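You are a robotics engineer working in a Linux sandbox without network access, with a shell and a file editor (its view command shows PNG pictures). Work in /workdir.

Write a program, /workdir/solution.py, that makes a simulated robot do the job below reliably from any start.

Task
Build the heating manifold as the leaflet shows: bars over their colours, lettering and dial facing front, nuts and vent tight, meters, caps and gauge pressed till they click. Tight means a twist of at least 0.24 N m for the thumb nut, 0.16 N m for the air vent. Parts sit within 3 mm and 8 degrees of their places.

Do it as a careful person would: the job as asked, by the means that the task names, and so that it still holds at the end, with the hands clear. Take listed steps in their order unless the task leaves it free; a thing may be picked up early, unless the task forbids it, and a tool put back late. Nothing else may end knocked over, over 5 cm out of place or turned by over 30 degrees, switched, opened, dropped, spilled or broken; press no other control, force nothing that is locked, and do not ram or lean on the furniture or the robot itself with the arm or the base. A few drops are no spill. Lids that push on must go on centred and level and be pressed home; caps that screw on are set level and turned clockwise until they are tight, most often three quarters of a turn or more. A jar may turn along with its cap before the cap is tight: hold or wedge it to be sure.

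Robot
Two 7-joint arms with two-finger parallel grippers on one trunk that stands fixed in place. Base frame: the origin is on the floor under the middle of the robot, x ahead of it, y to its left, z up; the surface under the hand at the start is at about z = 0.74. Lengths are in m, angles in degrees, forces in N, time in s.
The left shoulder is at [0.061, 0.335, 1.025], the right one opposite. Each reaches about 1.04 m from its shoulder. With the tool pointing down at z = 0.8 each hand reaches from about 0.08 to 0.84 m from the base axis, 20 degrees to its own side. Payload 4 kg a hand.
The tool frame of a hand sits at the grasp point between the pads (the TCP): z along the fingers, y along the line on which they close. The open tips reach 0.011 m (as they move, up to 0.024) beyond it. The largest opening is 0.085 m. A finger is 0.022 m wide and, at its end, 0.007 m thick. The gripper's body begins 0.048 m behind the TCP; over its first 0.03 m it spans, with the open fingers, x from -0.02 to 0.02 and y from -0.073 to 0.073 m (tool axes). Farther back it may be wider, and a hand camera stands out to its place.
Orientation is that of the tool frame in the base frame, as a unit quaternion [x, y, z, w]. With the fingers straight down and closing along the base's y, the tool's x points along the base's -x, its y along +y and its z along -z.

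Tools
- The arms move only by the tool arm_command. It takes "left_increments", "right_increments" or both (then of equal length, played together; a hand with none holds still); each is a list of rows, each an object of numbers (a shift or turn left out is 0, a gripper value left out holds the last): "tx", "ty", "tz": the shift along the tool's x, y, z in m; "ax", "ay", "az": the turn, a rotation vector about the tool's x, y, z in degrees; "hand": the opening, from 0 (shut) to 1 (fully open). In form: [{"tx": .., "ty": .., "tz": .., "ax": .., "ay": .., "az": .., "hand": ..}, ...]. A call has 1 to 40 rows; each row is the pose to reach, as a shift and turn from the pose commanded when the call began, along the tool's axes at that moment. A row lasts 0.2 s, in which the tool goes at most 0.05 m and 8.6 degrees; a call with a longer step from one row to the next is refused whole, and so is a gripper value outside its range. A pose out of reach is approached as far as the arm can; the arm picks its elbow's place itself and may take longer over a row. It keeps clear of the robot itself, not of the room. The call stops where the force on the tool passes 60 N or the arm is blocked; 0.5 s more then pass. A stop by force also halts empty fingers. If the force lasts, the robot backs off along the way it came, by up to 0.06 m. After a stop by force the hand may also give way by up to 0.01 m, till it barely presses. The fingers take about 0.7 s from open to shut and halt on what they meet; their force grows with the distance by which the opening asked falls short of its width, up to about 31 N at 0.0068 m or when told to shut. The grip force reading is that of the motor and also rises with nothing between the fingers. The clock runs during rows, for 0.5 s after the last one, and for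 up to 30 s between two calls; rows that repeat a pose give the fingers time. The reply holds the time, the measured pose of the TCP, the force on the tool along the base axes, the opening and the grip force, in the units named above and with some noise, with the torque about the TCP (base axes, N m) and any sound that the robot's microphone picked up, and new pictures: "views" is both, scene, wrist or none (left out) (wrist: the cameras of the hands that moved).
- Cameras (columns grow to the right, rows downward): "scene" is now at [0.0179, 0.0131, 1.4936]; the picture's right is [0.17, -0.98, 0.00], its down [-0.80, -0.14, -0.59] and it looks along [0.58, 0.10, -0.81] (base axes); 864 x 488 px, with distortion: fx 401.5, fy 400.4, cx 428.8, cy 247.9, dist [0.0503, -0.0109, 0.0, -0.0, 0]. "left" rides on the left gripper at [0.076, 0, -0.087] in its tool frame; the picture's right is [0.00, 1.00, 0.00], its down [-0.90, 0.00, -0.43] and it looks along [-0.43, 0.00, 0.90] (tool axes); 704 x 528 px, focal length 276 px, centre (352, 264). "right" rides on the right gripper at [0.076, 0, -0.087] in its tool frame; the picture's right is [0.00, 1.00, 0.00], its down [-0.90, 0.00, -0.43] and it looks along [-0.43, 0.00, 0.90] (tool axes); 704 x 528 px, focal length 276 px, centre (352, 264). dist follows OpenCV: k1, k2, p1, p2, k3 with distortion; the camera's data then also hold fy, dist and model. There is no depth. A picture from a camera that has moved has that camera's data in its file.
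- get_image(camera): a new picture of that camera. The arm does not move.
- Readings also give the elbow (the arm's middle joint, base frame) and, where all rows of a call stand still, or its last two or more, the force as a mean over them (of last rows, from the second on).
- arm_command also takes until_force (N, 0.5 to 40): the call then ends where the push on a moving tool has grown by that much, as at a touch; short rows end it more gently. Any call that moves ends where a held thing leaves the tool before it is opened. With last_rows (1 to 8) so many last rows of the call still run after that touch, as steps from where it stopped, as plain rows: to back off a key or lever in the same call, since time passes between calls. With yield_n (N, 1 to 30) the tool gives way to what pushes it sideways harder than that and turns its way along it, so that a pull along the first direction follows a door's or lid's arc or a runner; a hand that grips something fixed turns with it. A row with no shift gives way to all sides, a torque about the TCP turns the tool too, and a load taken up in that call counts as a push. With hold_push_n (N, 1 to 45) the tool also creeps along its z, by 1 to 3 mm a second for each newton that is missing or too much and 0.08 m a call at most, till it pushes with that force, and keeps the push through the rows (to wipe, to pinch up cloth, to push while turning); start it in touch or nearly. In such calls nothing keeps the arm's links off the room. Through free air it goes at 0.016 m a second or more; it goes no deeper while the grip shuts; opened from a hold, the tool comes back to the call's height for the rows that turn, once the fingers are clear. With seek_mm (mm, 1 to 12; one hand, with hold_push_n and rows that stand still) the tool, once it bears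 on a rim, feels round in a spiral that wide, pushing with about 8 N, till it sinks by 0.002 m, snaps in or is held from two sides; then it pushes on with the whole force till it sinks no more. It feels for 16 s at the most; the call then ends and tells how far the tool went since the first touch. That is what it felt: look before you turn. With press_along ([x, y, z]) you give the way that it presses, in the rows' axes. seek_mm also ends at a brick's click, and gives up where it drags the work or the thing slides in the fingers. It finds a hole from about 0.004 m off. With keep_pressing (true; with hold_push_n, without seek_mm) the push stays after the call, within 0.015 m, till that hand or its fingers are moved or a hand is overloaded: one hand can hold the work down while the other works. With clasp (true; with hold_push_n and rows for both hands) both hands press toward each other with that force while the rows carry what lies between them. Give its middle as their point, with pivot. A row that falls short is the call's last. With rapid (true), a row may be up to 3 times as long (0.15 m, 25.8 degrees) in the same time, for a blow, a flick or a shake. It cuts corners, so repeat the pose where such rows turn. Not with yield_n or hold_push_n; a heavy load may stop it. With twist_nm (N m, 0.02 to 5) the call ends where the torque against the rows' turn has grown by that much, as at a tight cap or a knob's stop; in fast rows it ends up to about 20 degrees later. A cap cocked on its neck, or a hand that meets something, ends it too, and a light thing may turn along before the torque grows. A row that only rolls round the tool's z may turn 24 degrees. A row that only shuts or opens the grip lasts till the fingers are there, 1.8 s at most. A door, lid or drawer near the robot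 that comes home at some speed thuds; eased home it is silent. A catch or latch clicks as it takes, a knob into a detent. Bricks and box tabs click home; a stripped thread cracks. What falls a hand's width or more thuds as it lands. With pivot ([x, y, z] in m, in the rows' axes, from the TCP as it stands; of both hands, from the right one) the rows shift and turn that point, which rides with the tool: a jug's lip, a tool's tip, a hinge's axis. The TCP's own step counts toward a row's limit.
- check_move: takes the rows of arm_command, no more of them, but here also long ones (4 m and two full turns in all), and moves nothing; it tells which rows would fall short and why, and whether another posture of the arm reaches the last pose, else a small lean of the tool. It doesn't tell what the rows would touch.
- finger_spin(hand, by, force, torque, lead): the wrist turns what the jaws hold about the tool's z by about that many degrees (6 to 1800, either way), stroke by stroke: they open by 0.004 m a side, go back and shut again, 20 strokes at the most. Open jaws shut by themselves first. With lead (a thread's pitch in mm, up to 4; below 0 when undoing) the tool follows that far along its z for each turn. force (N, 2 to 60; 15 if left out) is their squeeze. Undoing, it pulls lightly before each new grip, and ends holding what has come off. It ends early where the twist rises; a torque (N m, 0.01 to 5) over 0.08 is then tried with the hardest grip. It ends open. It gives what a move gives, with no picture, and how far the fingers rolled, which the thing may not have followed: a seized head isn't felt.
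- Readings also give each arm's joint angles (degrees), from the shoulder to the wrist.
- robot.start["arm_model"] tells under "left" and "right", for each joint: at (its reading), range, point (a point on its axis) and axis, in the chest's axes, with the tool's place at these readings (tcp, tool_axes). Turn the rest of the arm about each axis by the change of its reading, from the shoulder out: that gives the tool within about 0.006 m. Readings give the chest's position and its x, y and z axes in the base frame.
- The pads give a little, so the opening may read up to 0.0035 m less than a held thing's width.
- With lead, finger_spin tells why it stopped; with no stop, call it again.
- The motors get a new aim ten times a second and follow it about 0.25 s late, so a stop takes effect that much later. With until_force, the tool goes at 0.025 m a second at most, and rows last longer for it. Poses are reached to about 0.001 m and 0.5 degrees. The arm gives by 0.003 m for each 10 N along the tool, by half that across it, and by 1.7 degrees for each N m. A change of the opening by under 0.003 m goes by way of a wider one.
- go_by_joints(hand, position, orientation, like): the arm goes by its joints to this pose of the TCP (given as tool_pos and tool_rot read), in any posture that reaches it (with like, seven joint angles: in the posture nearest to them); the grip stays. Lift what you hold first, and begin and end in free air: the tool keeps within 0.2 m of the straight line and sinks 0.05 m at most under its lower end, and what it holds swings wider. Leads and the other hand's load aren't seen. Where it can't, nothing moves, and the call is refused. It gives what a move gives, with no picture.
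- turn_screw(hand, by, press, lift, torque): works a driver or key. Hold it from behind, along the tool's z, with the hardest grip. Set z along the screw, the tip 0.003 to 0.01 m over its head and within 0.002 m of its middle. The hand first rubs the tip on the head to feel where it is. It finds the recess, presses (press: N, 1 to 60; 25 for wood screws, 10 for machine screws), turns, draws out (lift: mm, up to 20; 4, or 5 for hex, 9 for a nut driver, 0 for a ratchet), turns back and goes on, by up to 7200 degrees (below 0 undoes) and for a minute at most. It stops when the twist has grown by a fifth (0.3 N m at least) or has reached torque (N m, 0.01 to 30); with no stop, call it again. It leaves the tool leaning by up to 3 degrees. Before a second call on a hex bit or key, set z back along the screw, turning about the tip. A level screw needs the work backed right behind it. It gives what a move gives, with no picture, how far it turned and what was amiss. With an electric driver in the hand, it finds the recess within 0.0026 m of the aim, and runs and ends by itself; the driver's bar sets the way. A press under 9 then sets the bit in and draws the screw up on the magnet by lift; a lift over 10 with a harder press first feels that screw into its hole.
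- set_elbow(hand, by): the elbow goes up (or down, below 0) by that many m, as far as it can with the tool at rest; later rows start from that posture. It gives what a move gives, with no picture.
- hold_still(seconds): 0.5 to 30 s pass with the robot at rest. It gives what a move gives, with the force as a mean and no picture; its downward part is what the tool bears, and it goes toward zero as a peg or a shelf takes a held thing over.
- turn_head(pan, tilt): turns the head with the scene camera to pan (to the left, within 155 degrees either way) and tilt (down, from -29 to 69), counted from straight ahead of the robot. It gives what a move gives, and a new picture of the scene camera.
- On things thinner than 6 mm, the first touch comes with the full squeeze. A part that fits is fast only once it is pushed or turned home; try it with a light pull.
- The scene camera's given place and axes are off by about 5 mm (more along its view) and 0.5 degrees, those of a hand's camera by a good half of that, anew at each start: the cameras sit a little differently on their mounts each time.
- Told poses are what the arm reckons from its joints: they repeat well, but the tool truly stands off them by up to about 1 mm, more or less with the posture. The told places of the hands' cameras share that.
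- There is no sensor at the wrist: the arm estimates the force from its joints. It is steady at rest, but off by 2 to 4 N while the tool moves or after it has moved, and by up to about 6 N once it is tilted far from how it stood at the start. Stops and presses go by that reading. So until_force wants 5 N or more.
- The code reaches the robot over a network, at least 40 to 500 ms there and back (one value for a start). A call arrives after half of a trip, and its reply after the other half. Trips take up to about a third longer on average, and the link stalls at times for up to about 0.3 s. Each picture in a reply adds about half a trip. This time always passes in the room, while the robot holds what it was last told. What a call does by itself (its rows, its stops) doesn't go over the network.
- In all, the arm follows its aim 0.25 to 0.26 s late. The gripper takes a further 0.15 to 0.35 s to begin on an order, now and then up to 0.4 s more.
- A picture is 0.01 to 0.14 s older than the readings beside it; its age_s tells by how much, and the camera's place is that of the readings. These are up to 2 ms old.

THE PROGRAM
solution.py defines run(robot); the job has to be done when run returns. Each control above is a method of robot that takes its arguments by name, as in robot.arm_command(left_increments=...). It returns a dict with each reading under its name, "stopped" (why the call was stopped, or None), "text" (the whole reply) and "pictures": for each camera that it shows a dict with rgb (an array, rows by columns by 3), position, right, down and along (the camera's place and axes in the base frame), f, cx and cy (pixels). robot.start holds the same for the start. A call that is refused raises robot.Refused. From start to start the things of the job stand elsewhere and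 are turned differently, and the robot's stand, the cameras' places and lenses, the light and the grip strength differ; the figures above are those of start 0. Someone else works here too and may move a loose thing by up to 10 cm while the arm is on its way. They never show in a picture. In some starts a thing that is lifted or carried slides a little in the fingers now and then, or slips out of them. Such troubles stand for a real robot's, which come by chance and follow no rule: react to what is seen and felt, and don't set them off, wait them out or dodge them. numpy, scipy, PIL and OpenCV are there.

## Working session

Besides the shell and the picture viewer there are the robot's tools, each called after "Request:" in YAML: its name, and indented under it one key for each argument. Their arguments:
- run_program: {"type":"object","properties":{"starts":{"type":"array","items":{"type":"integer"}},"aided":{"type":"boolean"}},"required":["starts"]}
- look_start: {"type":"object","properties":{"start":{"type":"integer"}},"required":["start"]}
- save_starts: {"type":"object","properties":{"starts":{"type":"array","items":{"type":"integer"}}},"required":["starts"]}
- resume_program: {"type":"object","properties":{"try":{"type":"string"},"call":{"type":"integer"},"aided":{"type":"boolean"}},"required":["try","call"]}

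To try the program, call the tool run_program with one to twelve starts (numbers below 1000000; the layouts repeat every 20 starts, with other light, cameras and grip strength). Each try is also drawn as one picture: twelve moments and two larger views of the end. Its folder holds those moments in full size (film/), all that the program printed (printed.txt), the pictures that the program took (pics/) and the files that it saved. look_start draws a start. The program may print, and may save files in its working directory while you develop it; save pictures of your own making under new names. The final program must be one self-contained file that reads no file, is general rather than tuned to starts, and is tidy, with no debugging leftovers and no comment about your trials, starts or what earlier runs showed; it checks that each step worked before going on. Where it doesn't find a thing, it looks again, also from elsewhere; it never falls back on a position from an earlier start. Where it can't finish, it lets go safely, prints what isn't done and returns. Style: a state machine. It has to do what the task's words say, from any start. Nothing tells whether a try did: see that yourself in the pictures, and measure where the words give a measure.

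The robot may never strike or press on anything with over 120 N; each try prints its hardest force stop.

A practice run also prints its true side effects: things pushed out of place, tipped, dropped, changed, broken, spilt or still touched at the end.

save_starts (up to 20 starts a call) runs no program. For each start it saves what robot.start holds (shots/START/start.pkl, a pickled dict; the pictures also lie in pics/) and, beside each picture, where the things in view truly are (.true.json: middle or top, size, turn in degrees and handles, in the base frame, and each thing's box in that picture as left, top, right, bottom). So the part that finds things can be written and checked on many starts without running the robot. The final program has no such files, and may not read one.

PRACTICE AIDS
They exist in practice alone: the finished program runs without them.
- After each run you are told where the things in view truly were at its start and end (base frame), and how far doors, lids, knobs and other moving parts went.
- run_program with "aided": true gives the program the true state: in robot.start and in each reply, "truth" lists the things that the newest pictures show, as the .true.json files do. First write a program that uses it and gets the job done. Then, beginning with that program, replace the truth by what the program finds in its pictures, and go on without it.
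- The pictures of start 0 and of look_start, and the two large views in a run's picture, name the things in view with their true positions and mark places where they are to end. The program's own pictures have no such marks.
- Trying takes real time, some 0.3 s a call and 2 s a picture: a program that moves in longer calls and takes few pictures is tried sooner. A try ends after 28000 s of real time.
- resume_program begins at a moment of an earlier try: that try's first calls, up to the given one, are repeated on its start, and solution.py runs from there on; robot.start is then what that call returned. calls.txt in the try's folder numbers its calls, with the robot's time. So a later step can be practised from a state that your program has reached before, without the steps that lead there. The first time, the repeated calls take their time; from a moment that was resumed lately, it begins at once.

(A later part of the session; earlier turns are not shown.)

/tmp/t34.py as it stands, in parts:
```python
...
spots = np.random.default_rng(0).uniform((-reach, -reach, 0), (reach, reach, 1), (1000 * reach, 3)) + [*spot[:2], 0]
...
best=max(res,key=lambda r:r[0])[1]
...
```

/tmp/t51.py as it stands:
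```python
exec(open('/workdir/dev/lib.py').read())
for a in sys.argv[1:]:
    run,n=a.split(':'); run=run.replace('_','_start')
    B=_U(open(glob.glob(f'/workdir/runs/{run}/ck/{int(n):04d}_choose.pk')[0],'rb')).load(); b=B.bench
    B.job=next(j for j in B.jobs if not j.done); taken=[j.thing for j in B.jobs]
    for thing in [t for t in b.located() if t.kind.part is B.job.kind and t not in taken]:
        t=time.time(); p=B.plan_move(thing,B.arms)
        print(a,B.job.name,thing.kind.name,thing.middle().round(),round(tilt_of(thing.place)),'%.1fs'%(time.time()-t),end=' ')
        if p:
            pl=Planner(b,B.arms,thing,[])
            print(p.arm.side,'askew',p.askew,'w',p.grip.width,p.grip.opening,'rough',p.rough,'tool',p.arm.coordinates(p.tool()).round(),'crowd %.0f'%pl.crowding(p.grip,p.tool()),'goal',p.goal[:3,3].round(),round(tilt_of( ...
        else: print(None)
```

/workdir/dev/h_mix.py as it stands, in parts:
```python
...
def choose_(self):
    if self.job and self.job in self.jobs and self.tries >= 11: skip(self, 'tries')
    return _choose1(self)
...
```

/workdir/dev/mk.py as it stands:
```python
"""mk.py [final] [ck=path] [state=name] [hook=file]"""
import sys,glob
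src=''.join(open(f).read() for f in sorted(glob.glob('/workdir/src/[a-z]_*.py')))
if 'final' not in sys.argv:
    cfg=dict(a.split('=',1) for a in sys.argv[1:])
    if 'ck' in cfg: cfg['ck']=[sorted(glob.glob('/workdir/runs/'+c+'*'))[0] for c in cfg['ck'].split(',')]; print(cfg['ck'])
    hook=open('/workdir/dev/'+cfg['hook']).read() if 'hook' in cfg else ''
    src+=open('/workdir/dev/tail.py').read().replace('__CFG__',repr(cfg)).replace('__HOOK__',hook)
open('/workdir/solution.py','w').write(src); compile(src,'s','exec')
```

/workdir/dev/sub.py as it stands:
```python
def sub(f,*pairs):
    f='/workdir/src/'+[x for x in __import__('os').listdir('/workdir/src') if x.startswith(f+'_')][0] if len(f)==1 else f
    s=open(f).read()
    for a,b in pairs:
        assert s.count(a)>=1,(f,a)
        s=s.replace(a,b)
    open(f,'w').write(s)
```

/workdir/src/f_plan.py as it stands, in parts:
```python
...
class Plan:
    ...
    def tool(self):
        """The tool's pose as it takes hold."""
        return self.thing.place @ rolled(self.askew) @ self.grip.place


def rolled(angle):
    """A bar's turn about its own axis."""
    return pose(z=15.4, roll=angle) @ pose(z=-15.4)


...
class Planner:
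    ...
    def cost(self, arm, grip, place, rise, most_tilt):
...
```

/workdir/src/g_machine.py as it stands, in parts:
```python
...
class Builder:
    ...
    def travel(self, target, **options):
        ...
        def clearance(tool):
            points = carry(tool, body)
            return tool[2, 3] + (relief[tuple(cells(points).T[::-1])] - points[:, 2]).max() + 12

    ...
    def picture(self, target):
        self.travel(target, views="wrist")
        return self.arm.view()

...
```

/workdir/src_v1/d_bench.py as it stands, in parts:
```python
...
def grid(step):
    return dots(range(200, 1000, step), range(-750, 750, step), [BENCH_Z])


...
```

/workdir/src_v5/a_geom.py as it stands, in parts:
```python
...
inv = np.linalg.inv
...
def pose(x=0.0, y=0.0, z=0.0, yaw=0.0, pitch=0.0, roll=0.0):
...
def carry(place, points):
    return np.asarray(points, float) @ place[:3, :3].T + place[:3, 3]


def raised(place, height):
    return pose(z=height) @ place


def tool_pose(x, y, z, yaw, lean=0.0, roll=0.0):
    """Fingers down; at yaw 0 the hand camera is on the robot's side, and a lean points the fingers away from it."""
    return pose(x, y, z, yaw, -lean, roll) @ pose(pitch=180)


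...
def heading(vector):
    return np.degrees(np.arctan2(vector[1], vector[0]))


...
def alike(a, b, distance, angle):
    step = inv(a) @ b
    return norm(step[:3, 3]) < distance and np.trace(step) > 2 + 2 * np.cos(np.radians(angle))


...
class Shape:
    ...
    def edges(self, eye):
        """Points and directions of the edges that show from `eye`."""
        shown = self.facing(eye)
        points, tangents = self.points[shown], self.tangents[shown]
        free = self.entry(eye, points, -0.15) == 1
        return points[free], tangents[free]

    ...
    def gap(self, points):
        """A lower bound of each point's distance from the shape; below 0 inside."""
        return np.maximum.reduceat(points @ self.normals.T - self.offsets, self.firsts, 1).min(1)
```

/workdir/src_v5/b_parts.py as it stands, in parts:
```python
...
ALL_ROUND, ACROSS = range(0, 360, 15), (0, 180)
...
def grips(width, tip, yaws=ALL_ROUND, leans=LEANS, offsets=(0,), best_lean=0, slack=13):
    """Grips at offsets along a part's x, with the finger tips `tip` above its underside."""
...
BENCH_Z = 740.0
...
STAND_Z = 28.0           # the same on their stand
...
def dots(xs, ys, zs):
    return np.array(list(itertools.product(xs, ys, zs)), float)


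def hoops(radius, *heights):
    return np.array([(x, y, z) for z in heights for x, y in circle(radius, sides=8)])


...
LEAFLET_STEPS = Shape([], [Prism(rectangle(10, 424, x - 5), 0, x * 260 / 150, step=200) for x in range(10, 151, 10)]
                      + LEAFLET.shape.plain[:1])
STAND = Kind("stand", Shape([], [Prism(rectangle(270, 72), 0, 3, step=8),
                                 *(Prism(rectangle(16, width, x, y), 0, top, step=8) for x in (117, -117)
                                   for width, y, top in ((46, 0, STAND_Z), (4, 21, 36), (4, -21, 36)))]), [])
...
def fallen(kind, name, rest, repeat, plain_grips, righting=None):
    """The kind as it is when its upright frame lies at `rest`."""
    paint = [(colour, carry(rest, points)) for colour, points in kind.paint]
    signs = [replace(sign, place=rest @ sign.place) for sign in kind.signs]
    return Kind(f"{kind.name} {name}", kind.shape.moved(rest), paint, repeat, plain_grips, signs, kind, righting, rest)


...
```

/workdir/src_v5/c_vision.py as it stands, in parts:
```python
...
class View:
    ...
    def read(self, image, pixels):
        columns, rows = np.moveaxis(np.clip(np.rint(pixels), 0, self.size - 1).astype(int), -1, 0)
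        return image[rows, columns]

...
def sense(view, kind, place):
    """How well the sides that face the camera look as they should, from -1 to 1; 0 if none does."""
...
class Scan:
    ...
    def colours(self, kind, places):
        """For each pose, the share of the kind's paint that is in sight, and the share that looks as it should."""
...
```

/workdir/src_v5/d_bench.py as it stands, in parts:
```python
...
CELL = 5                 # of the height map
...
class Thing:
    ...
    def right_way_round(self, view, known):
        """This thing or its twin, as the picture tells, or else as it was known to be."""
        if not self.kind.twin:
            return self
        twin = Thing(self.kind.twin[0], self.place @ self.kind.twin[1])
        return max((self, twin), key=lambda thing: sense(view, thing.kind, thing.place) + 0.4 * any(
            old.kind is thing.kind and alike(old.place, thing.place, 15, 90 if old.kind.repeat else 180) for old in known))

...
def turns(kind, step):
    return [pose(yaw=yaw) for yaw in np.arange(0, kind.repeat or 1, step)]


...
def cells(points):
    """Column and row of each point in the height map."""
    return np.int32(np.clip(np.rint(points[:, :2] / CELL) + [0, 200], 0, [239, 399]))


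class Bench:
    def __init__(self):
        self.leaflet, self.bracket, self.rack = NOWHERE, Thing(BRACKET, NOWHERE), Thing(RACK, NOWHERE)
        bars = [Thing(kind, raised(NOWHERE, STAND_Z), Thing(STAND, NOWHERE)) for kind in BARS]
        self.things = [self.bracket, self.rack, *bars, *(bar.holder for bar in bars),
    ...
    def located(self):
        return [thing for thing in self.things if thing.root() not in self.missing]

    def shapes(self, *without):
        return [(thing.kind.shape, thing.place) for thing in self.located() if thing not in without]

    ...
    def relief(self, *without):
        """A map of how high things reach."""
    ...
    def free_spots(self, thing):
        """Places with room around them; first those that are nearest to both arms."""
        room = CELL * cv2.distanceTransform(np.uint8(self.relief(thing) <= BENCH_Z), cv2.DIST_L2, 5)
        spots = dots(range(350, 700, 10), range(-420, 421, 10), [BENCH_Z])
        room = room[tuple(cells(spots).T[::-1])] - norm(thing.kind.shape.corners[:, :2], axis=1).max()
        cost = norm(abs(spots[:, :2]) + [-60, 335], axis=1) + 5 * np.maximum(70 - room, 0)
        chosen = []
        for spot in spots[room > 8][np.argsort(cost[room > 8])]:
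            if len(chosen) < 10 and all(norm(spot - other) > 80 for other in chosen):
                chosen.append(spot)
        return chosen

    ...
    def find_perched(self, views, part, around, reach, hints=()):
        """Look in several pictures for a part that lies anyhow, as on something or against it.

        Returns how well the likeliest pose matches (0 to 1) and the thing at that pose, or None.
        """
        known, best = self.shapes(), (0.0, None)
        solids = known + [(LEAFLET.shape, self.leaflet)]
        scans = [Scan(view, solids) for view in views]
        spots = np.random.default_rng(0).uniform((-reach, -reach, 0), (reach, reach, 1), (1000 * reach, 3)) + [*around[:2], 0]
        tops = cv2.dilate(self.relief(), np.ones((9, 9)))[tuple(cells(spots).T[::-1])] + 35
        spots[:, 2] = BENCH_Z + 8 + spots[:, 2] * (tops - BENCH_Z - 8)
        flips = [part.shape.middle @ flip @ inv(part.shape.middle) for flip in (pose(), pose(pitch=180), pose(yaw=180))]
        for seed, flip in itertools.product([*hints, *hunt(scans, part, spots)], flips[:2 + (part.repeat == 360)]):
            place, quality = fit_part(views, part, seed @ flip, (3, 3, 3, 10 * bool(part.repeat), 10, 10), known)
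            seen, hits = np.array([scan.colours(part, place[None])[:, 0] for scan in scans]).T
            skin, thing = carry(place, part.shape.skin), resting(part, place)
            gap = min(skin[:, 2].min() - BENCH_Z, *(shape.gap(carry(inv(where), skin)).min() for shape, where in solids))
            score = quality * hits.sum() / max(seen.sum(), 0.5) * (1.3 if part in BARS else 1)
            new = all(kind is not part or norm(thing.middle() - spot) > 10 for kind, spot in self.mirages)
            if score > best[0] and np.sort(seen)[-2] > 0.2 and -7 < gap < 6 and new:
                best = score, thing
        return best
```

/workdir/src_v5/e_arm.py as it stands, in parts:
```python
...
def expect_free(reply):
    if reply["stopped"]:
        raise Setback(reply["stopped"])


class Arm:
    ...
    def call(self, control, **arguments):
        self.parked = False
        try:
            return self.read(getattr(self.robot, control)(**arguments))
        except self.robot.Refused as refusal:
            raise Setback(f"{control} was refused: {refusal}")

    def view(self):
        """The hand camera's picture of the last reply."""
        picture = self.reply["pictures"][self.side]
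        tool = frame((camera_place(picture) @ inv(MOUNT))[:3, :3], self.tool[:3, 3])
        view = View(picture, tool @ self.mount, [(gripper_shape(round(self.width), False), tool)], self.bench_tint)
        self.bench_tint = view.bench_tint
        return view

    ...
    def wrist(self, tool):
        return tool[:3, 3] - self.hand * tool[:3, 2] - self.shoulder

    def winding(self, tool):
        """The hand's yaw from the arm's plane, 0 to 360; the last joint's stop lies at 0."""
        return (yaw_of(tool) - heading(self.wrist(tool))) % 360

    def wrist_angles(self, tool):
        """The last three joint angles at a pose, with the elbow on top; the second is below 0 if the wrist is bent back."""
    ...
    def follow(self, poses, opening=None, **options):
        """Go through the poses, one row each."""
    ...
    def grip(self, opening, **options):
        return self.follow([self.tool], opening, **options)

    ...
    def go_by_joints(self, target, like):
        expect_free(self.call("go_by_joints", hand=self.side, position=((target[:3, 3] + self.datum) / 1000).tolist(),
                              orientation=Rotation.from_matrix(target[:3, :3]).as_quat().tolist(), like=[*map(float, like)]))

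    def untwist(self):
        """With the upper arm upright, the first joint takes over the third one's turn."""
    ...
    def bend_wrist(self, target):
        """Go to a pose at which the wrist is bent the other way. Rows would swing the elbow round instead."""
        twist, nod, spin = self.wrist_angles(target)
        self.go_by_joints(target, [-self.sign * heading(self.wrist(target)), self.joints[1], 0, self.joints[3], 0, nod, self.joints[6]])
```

```bash
cd /workdir && python3 dev/mk.py final && awk 'length>124{print FILENAME": "FNR": "length": "$0}' solution.py | cut -c1-200; python3 -m pyflakes solution.py 2>&1 | head; grep -n "#" solution.py | grep -iv "^.*# --" | grep -i "start\|trial\|run \|tried\|earlier" ; head -12 solution.py; wc -l solution.py
```

```text
solution.py: 693: 127:         points, runs = (np.einsum("kij,kj->ki", turns[owners], each[some][numbers]) for each in (shape.points, shape.tangents))
solution.py: 997: 126:         spots = np.random.default_rng(0).uniform((-reach, -reach, 0), (reach, reach, 1), (1000 * reach, 3)) + [*around[:2], 0]
solution.py: 1209: 125:                               orientation=Rotation.from_matrix(target[:3, :3]).as_quat().tolist(), like=[*map(float, like)]))
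solution.py: 1219: 136:         self.go_by_joints(target, [-self.sign * heading(self.wrist(target)), self.joints[1], 0, self.joints[3], 0, nod, self.joints[6]])
solution.py: 1324: 126:     if tilt > 1 or not (20 <= nod <= 112 or bent_back and nod < -20) or abs(spin) > 145 or not 35 <= arm.winding(tool) <= 325:
solution.py: 1389: 137:                 holds = grips(32, 8, ACROSS, slack=22) + [replace(grip, cost=grip.cost + 15) for grip in grips(32, 14, ACROSS, slack=20)]
solution.py: 1398: 126:         return min(grip.cost + self.cost(arm, grip, place, 15, 8) + min(self.cost(arm, grip, goal, 15, 3.5) for goal in goals)
solution.py: 1441: 133:         return thing.kind.part in self.bench.astray and self.bench.relief(thing)[tuple(cells(skin).T[::-1])].max() > skin[:, 2].max()
solution.py: 1475: 139:                     plans.append((grip.cost + costs[steps] / steps / 4 - 10 * steps, Plan(arm, self.thing, grip, place, swing=15 * steps)))
solution.py: 1772: 125:         """Take hold of the part where it sits: to screw it down, to try it with a light pull or to feel that it is there."""
python3.13: No module named pyflakes
import contextlib
import copy
import itertools
from dataclasses import dataclass, field, replace
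from functools import lru_cache

import cv2
import numpy as np
from scipy.spatial.transform import Rotation

# ----------------------------------------------------------------------------
# Poses. Lengths are in mm and angles in degrees; a pose is a 4 x 4 matrix.
2061 solution.py
```

```bash
cd /workdir && grep -n '.\{121,\}' src/*.py | cut -c1-220
```

```text
src/a_geom.py:113:            lines += [((*a, z), (*b, z), face, face, True) for mark in marks for a, b in zip(mark, np.roll(mark, -1, 0))]
src/b_parts.py:151:             ("grey", dots([3], (-207, -200, -190, 190, 200, 207), [5])), ("bench", dots((4, 14, 24), (-222, 222), [0]))]
src/b_parts.py:196:             [("black", dots((-13, 0, 13), (-7, 7), (36, 48, 60))), ("brass", hoops(4, 3, 20))], 360, grips(22, 38, ACROSS),
src/b_parts.py:230:    return fallen(side.part, "upside down", rest, 0 if level else 360, grips(width, tip, ALL_ROUND if level else ACROSS),
src/c_vision.py:201:            votes.append(min(1, (facing - 0.15) / 0.3) * np.clip(min(ratio - sign.least, sign.most - ratio) / 0.15, -1, 1))
src/c_vision.py:245:            seen, hits = seen + shown.mean(1), hits + (shown & self.view.read(self.view.colours[colour], pixels)).mean(1)
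src/c_vision.py:253:        points, runs = (np.einsum("kij,kj->ki", turns[owners], each[some][numbers]) for each in (shape.points, shape.tangents))
src/c_vision.py:259:        return np.array([np.bincount(owners, each, len(places)) for each in (shown, shown * hits)]) / np.bincount(owners)
src/d_bench.py:40:            old.kind is thing.kind and alike(old.place, thing.place, 15, 90 if old.kind.repeat else 180) for old in known))
src/d_bench.py:121:        solids = [carry(place, prism.corners) for shape, place in self.shapes(*without) + [(LEAFLET_STEPS, self.leaflet)]
src/d_bench.py:144:        scores = [min(room[tuple(cells(outline + shift).T[::-1])].min(), enough) - 0.1 * norm(shift) for shift in shifts]
src/d_bench.py:235:                    found.append((quality + distinct + 0.1 * sense(view, thing.kind, thing.place) + 0.05 * familiar, thing))
src/d_bench.py:252:        spots = np.random.default_rng(0).uniform((-reach, -reach, 0), (reach, reach, 1), (1000 * reach, 3)) + [*around[:2], 0]
src/d_bench.py:260:            gap = min(skin[:, 2].min() - BENCH_Z, *(shape.gap(carry(inv(where), skin)).min() for shape, where in solids))
src/e_arm.py:89:        """The last three joint angles at a pose, with the elbow on top; the second is below 0 if the wrist is bent back."""
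src/e_arm.py:199:                              orientation=Rotation.from_matrix(target[:3, :3]).as_quat().tolist(), like=[*map(float, like)]))
src/e_arm.py:209:        self.go_by_joints(target, [-self.sign * heading(self.wrist(target)), self.joints[1], 0, self.joints[3], 0, nod, self.joints[6]])
src/f_plan.py:103:    if tilt > 1 or not (20 <= nod <= 112 or bent_back and nod < -20) or abs(spin) > 145 or not 35 <= arm.winding(tool) <= 325:
src/f_plan.py:139:            first = grip.cost + 0.15 * askew ** 2 + self.cost(arm, grip, self.thing.place @ rolled(askew), 15, most_tilt)
src/f_plan.py:152:        One that lies on its side or back is let go on a stand so far turned that it drops a quarter turn nearer upright.
src/f_plan.py:156:        stands = [raised(stand.place, STAND_Z) for stand in bench.located() if stand.kind is STAND and stand not in holders]
src/f_plan.py:168:                holds = grips(32, 8, ACROSS, slack=22) + [replace(grip, cost=grip.cost + 15) for grip in grips(32, 14, ACROSS, slack=20)]
src/f_plan.py:177:        return min(grip.cost + self.cost(arm, grip, place, 15, 8) + min(self.cost(arm, grip, goal, 15, 3.5) for goal in goals)
src/f_plan.py:220:        return thing.kind.part in self.bench.astray and self.bench.relief(thing)[tuple(cells(skin).T[::-1])].max() > skin[:, 2].max()
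src/f_plan.py:254:                    plans.append((grip.cost + costs[steps] / steps / 4 - 10 * steps, Plan(arm, self.thing, grip, place, swing=15 * steps)))
src/g_machine.py:56:            tools = [bench.leaflet @ tool_pose(x, arm.sign * 320, 300, 180, lean) for x, lean in ((-400, 0), (-150, -8))]
src/g_machine.py:294:        """Take hold of the part where it sits: to screw it down, to try it with a light pull or to feel that it is there."""
src/g_machine.py:452:            load = np.vstack([carry(pose(pitch=swing) @ self.held, self.plan.thing.kind.shape.skin) for swing in (-7, 7)])
src/g_machine.py:480:        seen = thing.right_way_round(self.picture(min(tools, key=lambda tool: abs(self.arm.winding(tool) - 180))), [thing])
src/g_machine.py:550:            arm.follow([arm.tool] * 5, hold_push_n=12, seek_mm=4, press_along=(-arm.tool[2, :3]).tolist(), views="wrist")
```

```bash
cd /workdir && cat > /tmp/e3.py <<'E'
exec(open('/workdir/dev/sub.py').read())
sub('a',
('import contextlib\n','''"""Builds the heating manifold of the leaflet, one part after the other.

The head camera finds the bracket and the leaflet; the hand cameras are set true on the bracket and then find every
part by its colours and edges. The state machine at the end of the file (Builder) fetches each part, seats it, presses
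or tightens it and checks it. A part that has slipped or been moved is looked for again, and righted if it has fallen.
"""
import contextlib
'''),
('''            lines += [((*a, z), (*b, z), face, face, True) for mark in marks for a, b in zip(mark, np.roll(mark, -1, 0))]
''','''            lines += [((*a, z), (*b, z), face, face, True)
                      for mark in marks for a, b in zip(mark, np.roll(mark, -1, 0))]
'''))
sub('b',
('''[5])), ("bench", dots((4, 14, 24), (-222, 222), [0]))]''','''[5])),
             ("bench", dots((4, 14, 24), (-222, 222), [0]))]'''),
('''("brass", hoops(4, 3, 20))], 360, grips(22, 38, ACROSS),''','''("brass", hoops(4, 3, 20))],
             360, grips(22, 38, ACROSS),'''),
('''    return fallen(side.part, "upside down", rest, 0 if level else 360, grips(width, tip, ALL_ROUND if level else ACROSS),
''','''    return fallen(side.part, "upside down", rest, 0 if level else 360,
                  grips(width, tip, ALL_ROUND if level else ACROSS),
'''))
sub('c',
('''            votes.append(min(1, (facing - 0.15) / 0.3) * np.clip(min(ratio - sign.least, sign.most - ratio) / 0.15, -1, 1))
''','''            margin = min(ratio - sign.least, sign.most - ratio)
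            votes.append(min(1, (facing - 0.15) / 0.3) * np.clip(margin / 0.15, -1, 1))
'''),
('''            seen, hits = seen + shown.mean(1), hits + (shown & self.view.read(self.view.colours[colour], pixels)).mean(1)
''','''            seen = seen + shown.mean(1)
            hits = hits + (shown & self.view.read(self.view.colours[colour], pixels)).mean(1)
'''),
('''        points, runs = (np.einsum("kij,kj->ki", turns[owners], each[some][numbers]) for each in (shape.points, shape.tangents))
''','''        points, runs = (np.einsum("kij,kj->ki", turns[owners], each[some][numbers])
                        for each in (shape.points, shape.tangents))
'''),
('''        return np.array([np.bincount(owners, each, len(places)) for each in (shown, shown * hits)]) / np.bincount(owners)
''','''        sums = np.array([np.bincount(owners, each, len(places)) for each in (shown, shown * hits)])
        return sums / np.bincount(owners)
'''))
sub('d',
('''            old.kind is thing.kind and alike(old.place, thing.place, 15, 90 if old.kind.repeat else 180) for old in known))
''','''            old.kind is thing.kind and alike(old.place, thing.place, 15, 90 if old.kind.repeat else 180)
            for old in known))
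'''),
('''        solids = [carry(place, prism.corners) for shape, place in self.shapes(*without) + [(LEAFLET_STEPS, self.leaflet)]
                  for prism in shape.prisms]
''','''        shapes = self.shapes(*without) + [(LEAFLET_STEPS, self.leaflet)]
        solids = [carry(place, prism.corners) for shape, place in shapes for prism in shape.prisms]
'''),
('''    return np.int32(np.clip(np.rint(points[:, :2] / CELL) + [0, 200], 0, [239, 399]))
''','''    return np.int32(np.clip(np.rint(points[:, :2] / CELL) + [0, 200], 0, [239, 399]))


def under(grid, points):
    """A map's values at these points."""
    return grid[tuple(cells(points).T[::-1])]
'''),
('room[tuple(cells(spots).T[::-1])]','under(room, spots)'),
('room[tuple(cells(outline + shift).T[::-1])]','under(room, outline + shift)'),
('cv2.dilate(self.relief(), np.ones((9, 9)))[tuple(cells(spots).T[::-1])]','under(cv2.dilate(self.relief(), np.ones((9, 9))), spots)'),
('''                    found.append((quality + distinct + 0.1 * sense(view, thing.kind, thing.place) + 0.05 * familiar, thing))
''','''                    score = quality + distinct + 0.1 * sense(view, thing.kind, thing.place) + 0.05 * familiar
                    found.append((score, thing))
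'''),
('''        spots = np.random.default_rng(0).uniform((-reach, -reach, 0), (reach, reach, 1), (1000 * reach, 3)) + [*around[:2], 0]
''','''        spots = np.random.default_rng(0).uniform((-reach, -reach, 0), (reach, reach, 1), (1000 * reach, 3))
        spots[:, :2] += around[:2]
'''),
('''            gap = min(skin[:, 2].min() - BENCH_Z, *(shape.gap(carry(inv(where), skin)).min() for shape, where in solids))
''','''            gap = min(skin[:, 2].min() - BENCH_Z, *(shape.gap(carry(inv(at), skin)).min() for shape, at in solids))
'''))
sub('e',
('''"""The last three joint angles at a pose, with the elbow on top; the second is below 0 if the wrist is bent back."""''','''"""The last three joint angles at a pose, with the elbow on top; the second is below 0 when bent back."""'''),
('''        expect_free(self.call("go_by_joints", hand=self.side, position=((target[:3, 3] + self.datum) / 1000).tolist(),
                              orientation=Rotation.from_matrix(target[:3, :3]).as_quat().tolist(), like=[*map(float, like)]))
''','''        expect_free(self.call("go_by_joints", hand=self.side, position=((target[:3, 3] + self.datum) / 1000).tolist(),
                              orientation=Rotation.from_matrix(target[:3, :3]).as_quat().tolist(),
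                              like=[*map(float, like)]))
'''),
('''        twist, nod, spin = self.wrist_angles(target)
        self.go_by_joints(target, [-self.sign * heading(self.wrist(target)), self.joints[1], 0, self.joints[3], 0, nod, self.joints[6]])
''','''        swing, nod = -self.sign * heading(self.wrist(target)), self.wrist_angles(target)[1]
        self.go_by_joints(target, [swing, self.joints[1], 0, self.joints[3], 0, nod, self.joints[6]])
'''))
sub('f',
('''    if tilt > 1 or not (20 <= nod <= 112 or bent_back and nod < -20) or abs(spin) > 145 or not 35 <= arm.winding(tool) <= 325:
''','''    bendable = 20 <= nod <= 112 or bent_back and nod < -20
    if tilt > 1 or not bendable or abs(spin) > 145 or not 35 <= arm.winding(tool) <= 325:
'''),
('''            first = grip.cost + 0.15 * askew ** 2 + self.cost(arm, grip, self.thing.place @ rolled(askew), 15, most_tilt)
''','''            start = self.thing.place @ rolled(askew)
            first = grip.cost + 0.15 * askew ** 2 + self.cost(arm, grip, start, 15, most_tilt)
'''),
('''One that lies on its side or back is let go on a stand so far turned that it drops a quarter turn nearer upright.''','''One on its side or back is let go on a stand, so far turned that it drops a quarter turn nearer to upright.'''),
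('''        stands = [raised(stand.place, STAND_Z) for stand in bench.located() if stand.kind is STAND and stand not in holders]
''','''        stands = [raised(stand.place, STAND_Z) for stand in bench.located()
                  if stand.kind is STAND and stand not in holders]
'''),
('''                holds = grips(32, 8, ACROSS, slack=22) + [replace(grip, cost=grip.cost + 15) for grip in grips(32, 14, ACROSS, slack=20)]
                plan = self.best(holds, [(seat, None)], rise, 12, skews)
''','''                shallow = [replace(grip, cost=grip.cost + 15) for grip in grips(32, 14, ACROSS, slack=20)]
                plan = self.best(grips(32, 8, ACROSS, slack=22) + shallow, [(seat, None)], rise, 12, skews)
'''),
('''        return min(grip.cost + self.cost(arm, grip, place, 15, 8) + min(self.cost(arm, grip, goal, 15, 3.5) for goal in goals)
''','''        return min(grip.cost + self.cost(arm, grip, place, 15, 8)
                   + min(self.cost(arm, grip, goal, 15, 3.5) for goal in goals)
'''),
('''self.bench.relief(thing)[tuple(cells(skin).T[::-1])].max()''','under(self.bench.relief(thing), skin).max()'),
('''                    plans.append((grip.cost + costs[steps] / steps / 4 - 10 * steps, Plan(arm, self.thing, grip, place, swing=15 * steps)))
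''','''                    cost = grip.cost + costs[steps] / steps / 4 - 10 * steps
                    plans.append((cost, Plan(arm, self.thing, grip, place, swing=15 * steps)))
'''))
sub('g',
('''            tools = [bench.leaflet @ tool_pose(x, arm.sign * 320, 300, 180, lean) for x, lean in ((-400, 0), (-150, -8))]
''','''            tools = [bench.leaflet @ tool_pose(x, arm.sign * 320, 300, 180, lean)
                     for x, lean in ((-400, 0), (-150, -8))]
'''),
('''"""Take hold of the part where it sits: to screw it down, to try it with a light pull or to feel that it is there."""''','''"""Take hold of the part where it sits: to screw it down, to try it with a light pull or just to feel it."""'''),
('''            load = np.vstack([carry(pose(pitch=swing) @ self.held, self.plan.thing.kind.shape.skin) for swing in (-7, 7)])
''','''            skin = self.plan.thing.kind.shape.skin
            load = np.vstack([carry(pose(pitch=swing) @ self.held, skin) for swing in (-7, 7)])
'''),
('relief[tuple(cells(points).T[::-1])]','under(relief, points)'),
('''        seen = thing.right_way_round(self.picture(min(tools, key=lambda tool: abs(self.arm.winding(tool) - 180))), [thing])
''','''        view = self.picture(min(tools, key=lambda tool: abs(self.arm.winding(tool) - 180)))
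        seen = thing.right_way_round(view, [thing])
'''),
('''            arm.follow([arm.tool] * 5, hold_push_n=12, seek_mm=4, press_along=(-arm.tool[2, :3]).tolist(), views="wrist")
''','''            down = (-arm.tool[2, :3]).tolist()
            arm.follow([arm.tool] * 5, hold_push_n=12, seek_mm=4, press_along=down, views="wrist")
'''))
E
python3 /tmp/e3.py; grep -n '.\{121,\}' src/*.py | cut -c1-220; grep -n "under" src/a_geom.py src/b_parts.py | head; python3 /tmp/t51.py 030_14:179 030_400:298; python3 /tmp/t34.py 030_start12 360; python3 dev/mk.py
```

```text
src/a_geom.py:102:    """An outline drawn from `low` to `high`, with further outlines `on` its top and `under` it."""
src/a_geom.py:104:    def __init__(self, outline, low, high, on=(), under=(), place=np.eye(4), step=2.5):
src/a_geom.py:118:        for marks, z, face in ((on, high, top), (under, low, bottom)):
src/b_parts.py:46:    """Grips at offsets along a part's x, with the finger tips `tip` above its underside."""
src/b_parts.py:57:# The kit and its surroundings. A thing's origin is the middle of its underside.
src/b_parts.py:64:CRADLE_Z = 42.0          # the bars' underside above the bench
src/b_parts.py:178:NUT = Kind("thumb nut", Shape([Prism(circle(8.5, sides=16), 0, 5.8, under=[circle(4.26, sides=12)]),
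src/b_parts.py:184:CAP = Kind("cap", Shape([Prism(circle(16.8), 0, 36.5, under=[circle(13.1)])]),
030_14:179 blue bar blue bar [578.   5. 800.] 32 0.6s left askew -14 w 32 54 rough False tool [580.  11. 818. 157.  -0.  18.] crowd 9 goal [579.   3. 782.] 0 [579.   3. 813. 157.   0.   0.] None
030_400:298 air vent air vent on its side [ 673. -116.  755.] 0 2.7s right askew 0 w 31 38 rough True tool [ 673. -119.  768.  271.  -10.    0.] crowd 10 goal [430. -10. 740.] 0 [422. -15. 768. 210. -10.   0.] 0
air vent air vent on its side [ 688.09 -381.2   772.01] 3.1422963143659395
q0.47 c1.00 [1. 1. 1.] gap 0.8 rack air vent on its side [ 688. -381.  772.] 4
q0.38 c0.96 [1. 1. 1.] gap -8.5 rack air vent [ 689. -380.  770.] 41
q0.35 c0.95 [0.88 0.88 0.88] gap -8.5 rack air vent [ 686. -367.  764.] 43
q0.46 c0.92 [1. 1. 1.] gap 1.4 rack air vent on its side [ 688. -381.  773.] 3
```

```bash
cd /workdir && sed -i 's/\bunder(\(grid\|room\|cv2\|self\|relief\)/lookup(\1/g' src/d_bench.py src/f_plan.py src/g_machine.py && grep -n "lookup(" src/*.py | cut -c1-170; grep -n '.\{121,\}' src/*.py; sed -i 's/self.tries >= 11/self.tries >= 14/' dev/h_mix.py; python3 /tmp/t51.py 030_400:298; python3 dev/mk.py hook=h_mix.py p=gauge:0.6,vent:0.5,bar:0.45,strap:0.3 rest=0.17 seed=3
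```

```text
src/d_bench.py:85:def lookup(grid, points):
src/d_bench.py:137:        room = lookup(room, spots) - norm(thing.kind.shape.corners[:, :2], axis=1).max()
src/d_bench.py:150:        scores = [min(lookup(room, outline + shift).min(), enough) - 0.1 * norm(shift) for shift in shifts]
src/d_bench.py:261:        tops = lookup(cv2.dilate(self.relief(), np.ones((9, 9))), spots) + 35
src/f_plan.py:224:        return thing.kind.part in self.bench.astray and lookup(self.bench.relief(thing), skin).max() > skin[:, 2].max()
src/g_machine.py:462:            return tool[2, 3] + (lookup(relief, points) - points[:, 2]).max() + 12
030_400:298 air vent air vent on its side [ 673. -116.  755.] 0 2.9s right askew 0 w 31 38 rough True tool [ 673. -119.  768.  271.  -10.    0.] crowd 10 goal [430. -10. 740.] 0 [422. -15. 768. 210. -10.   0.] 0
```

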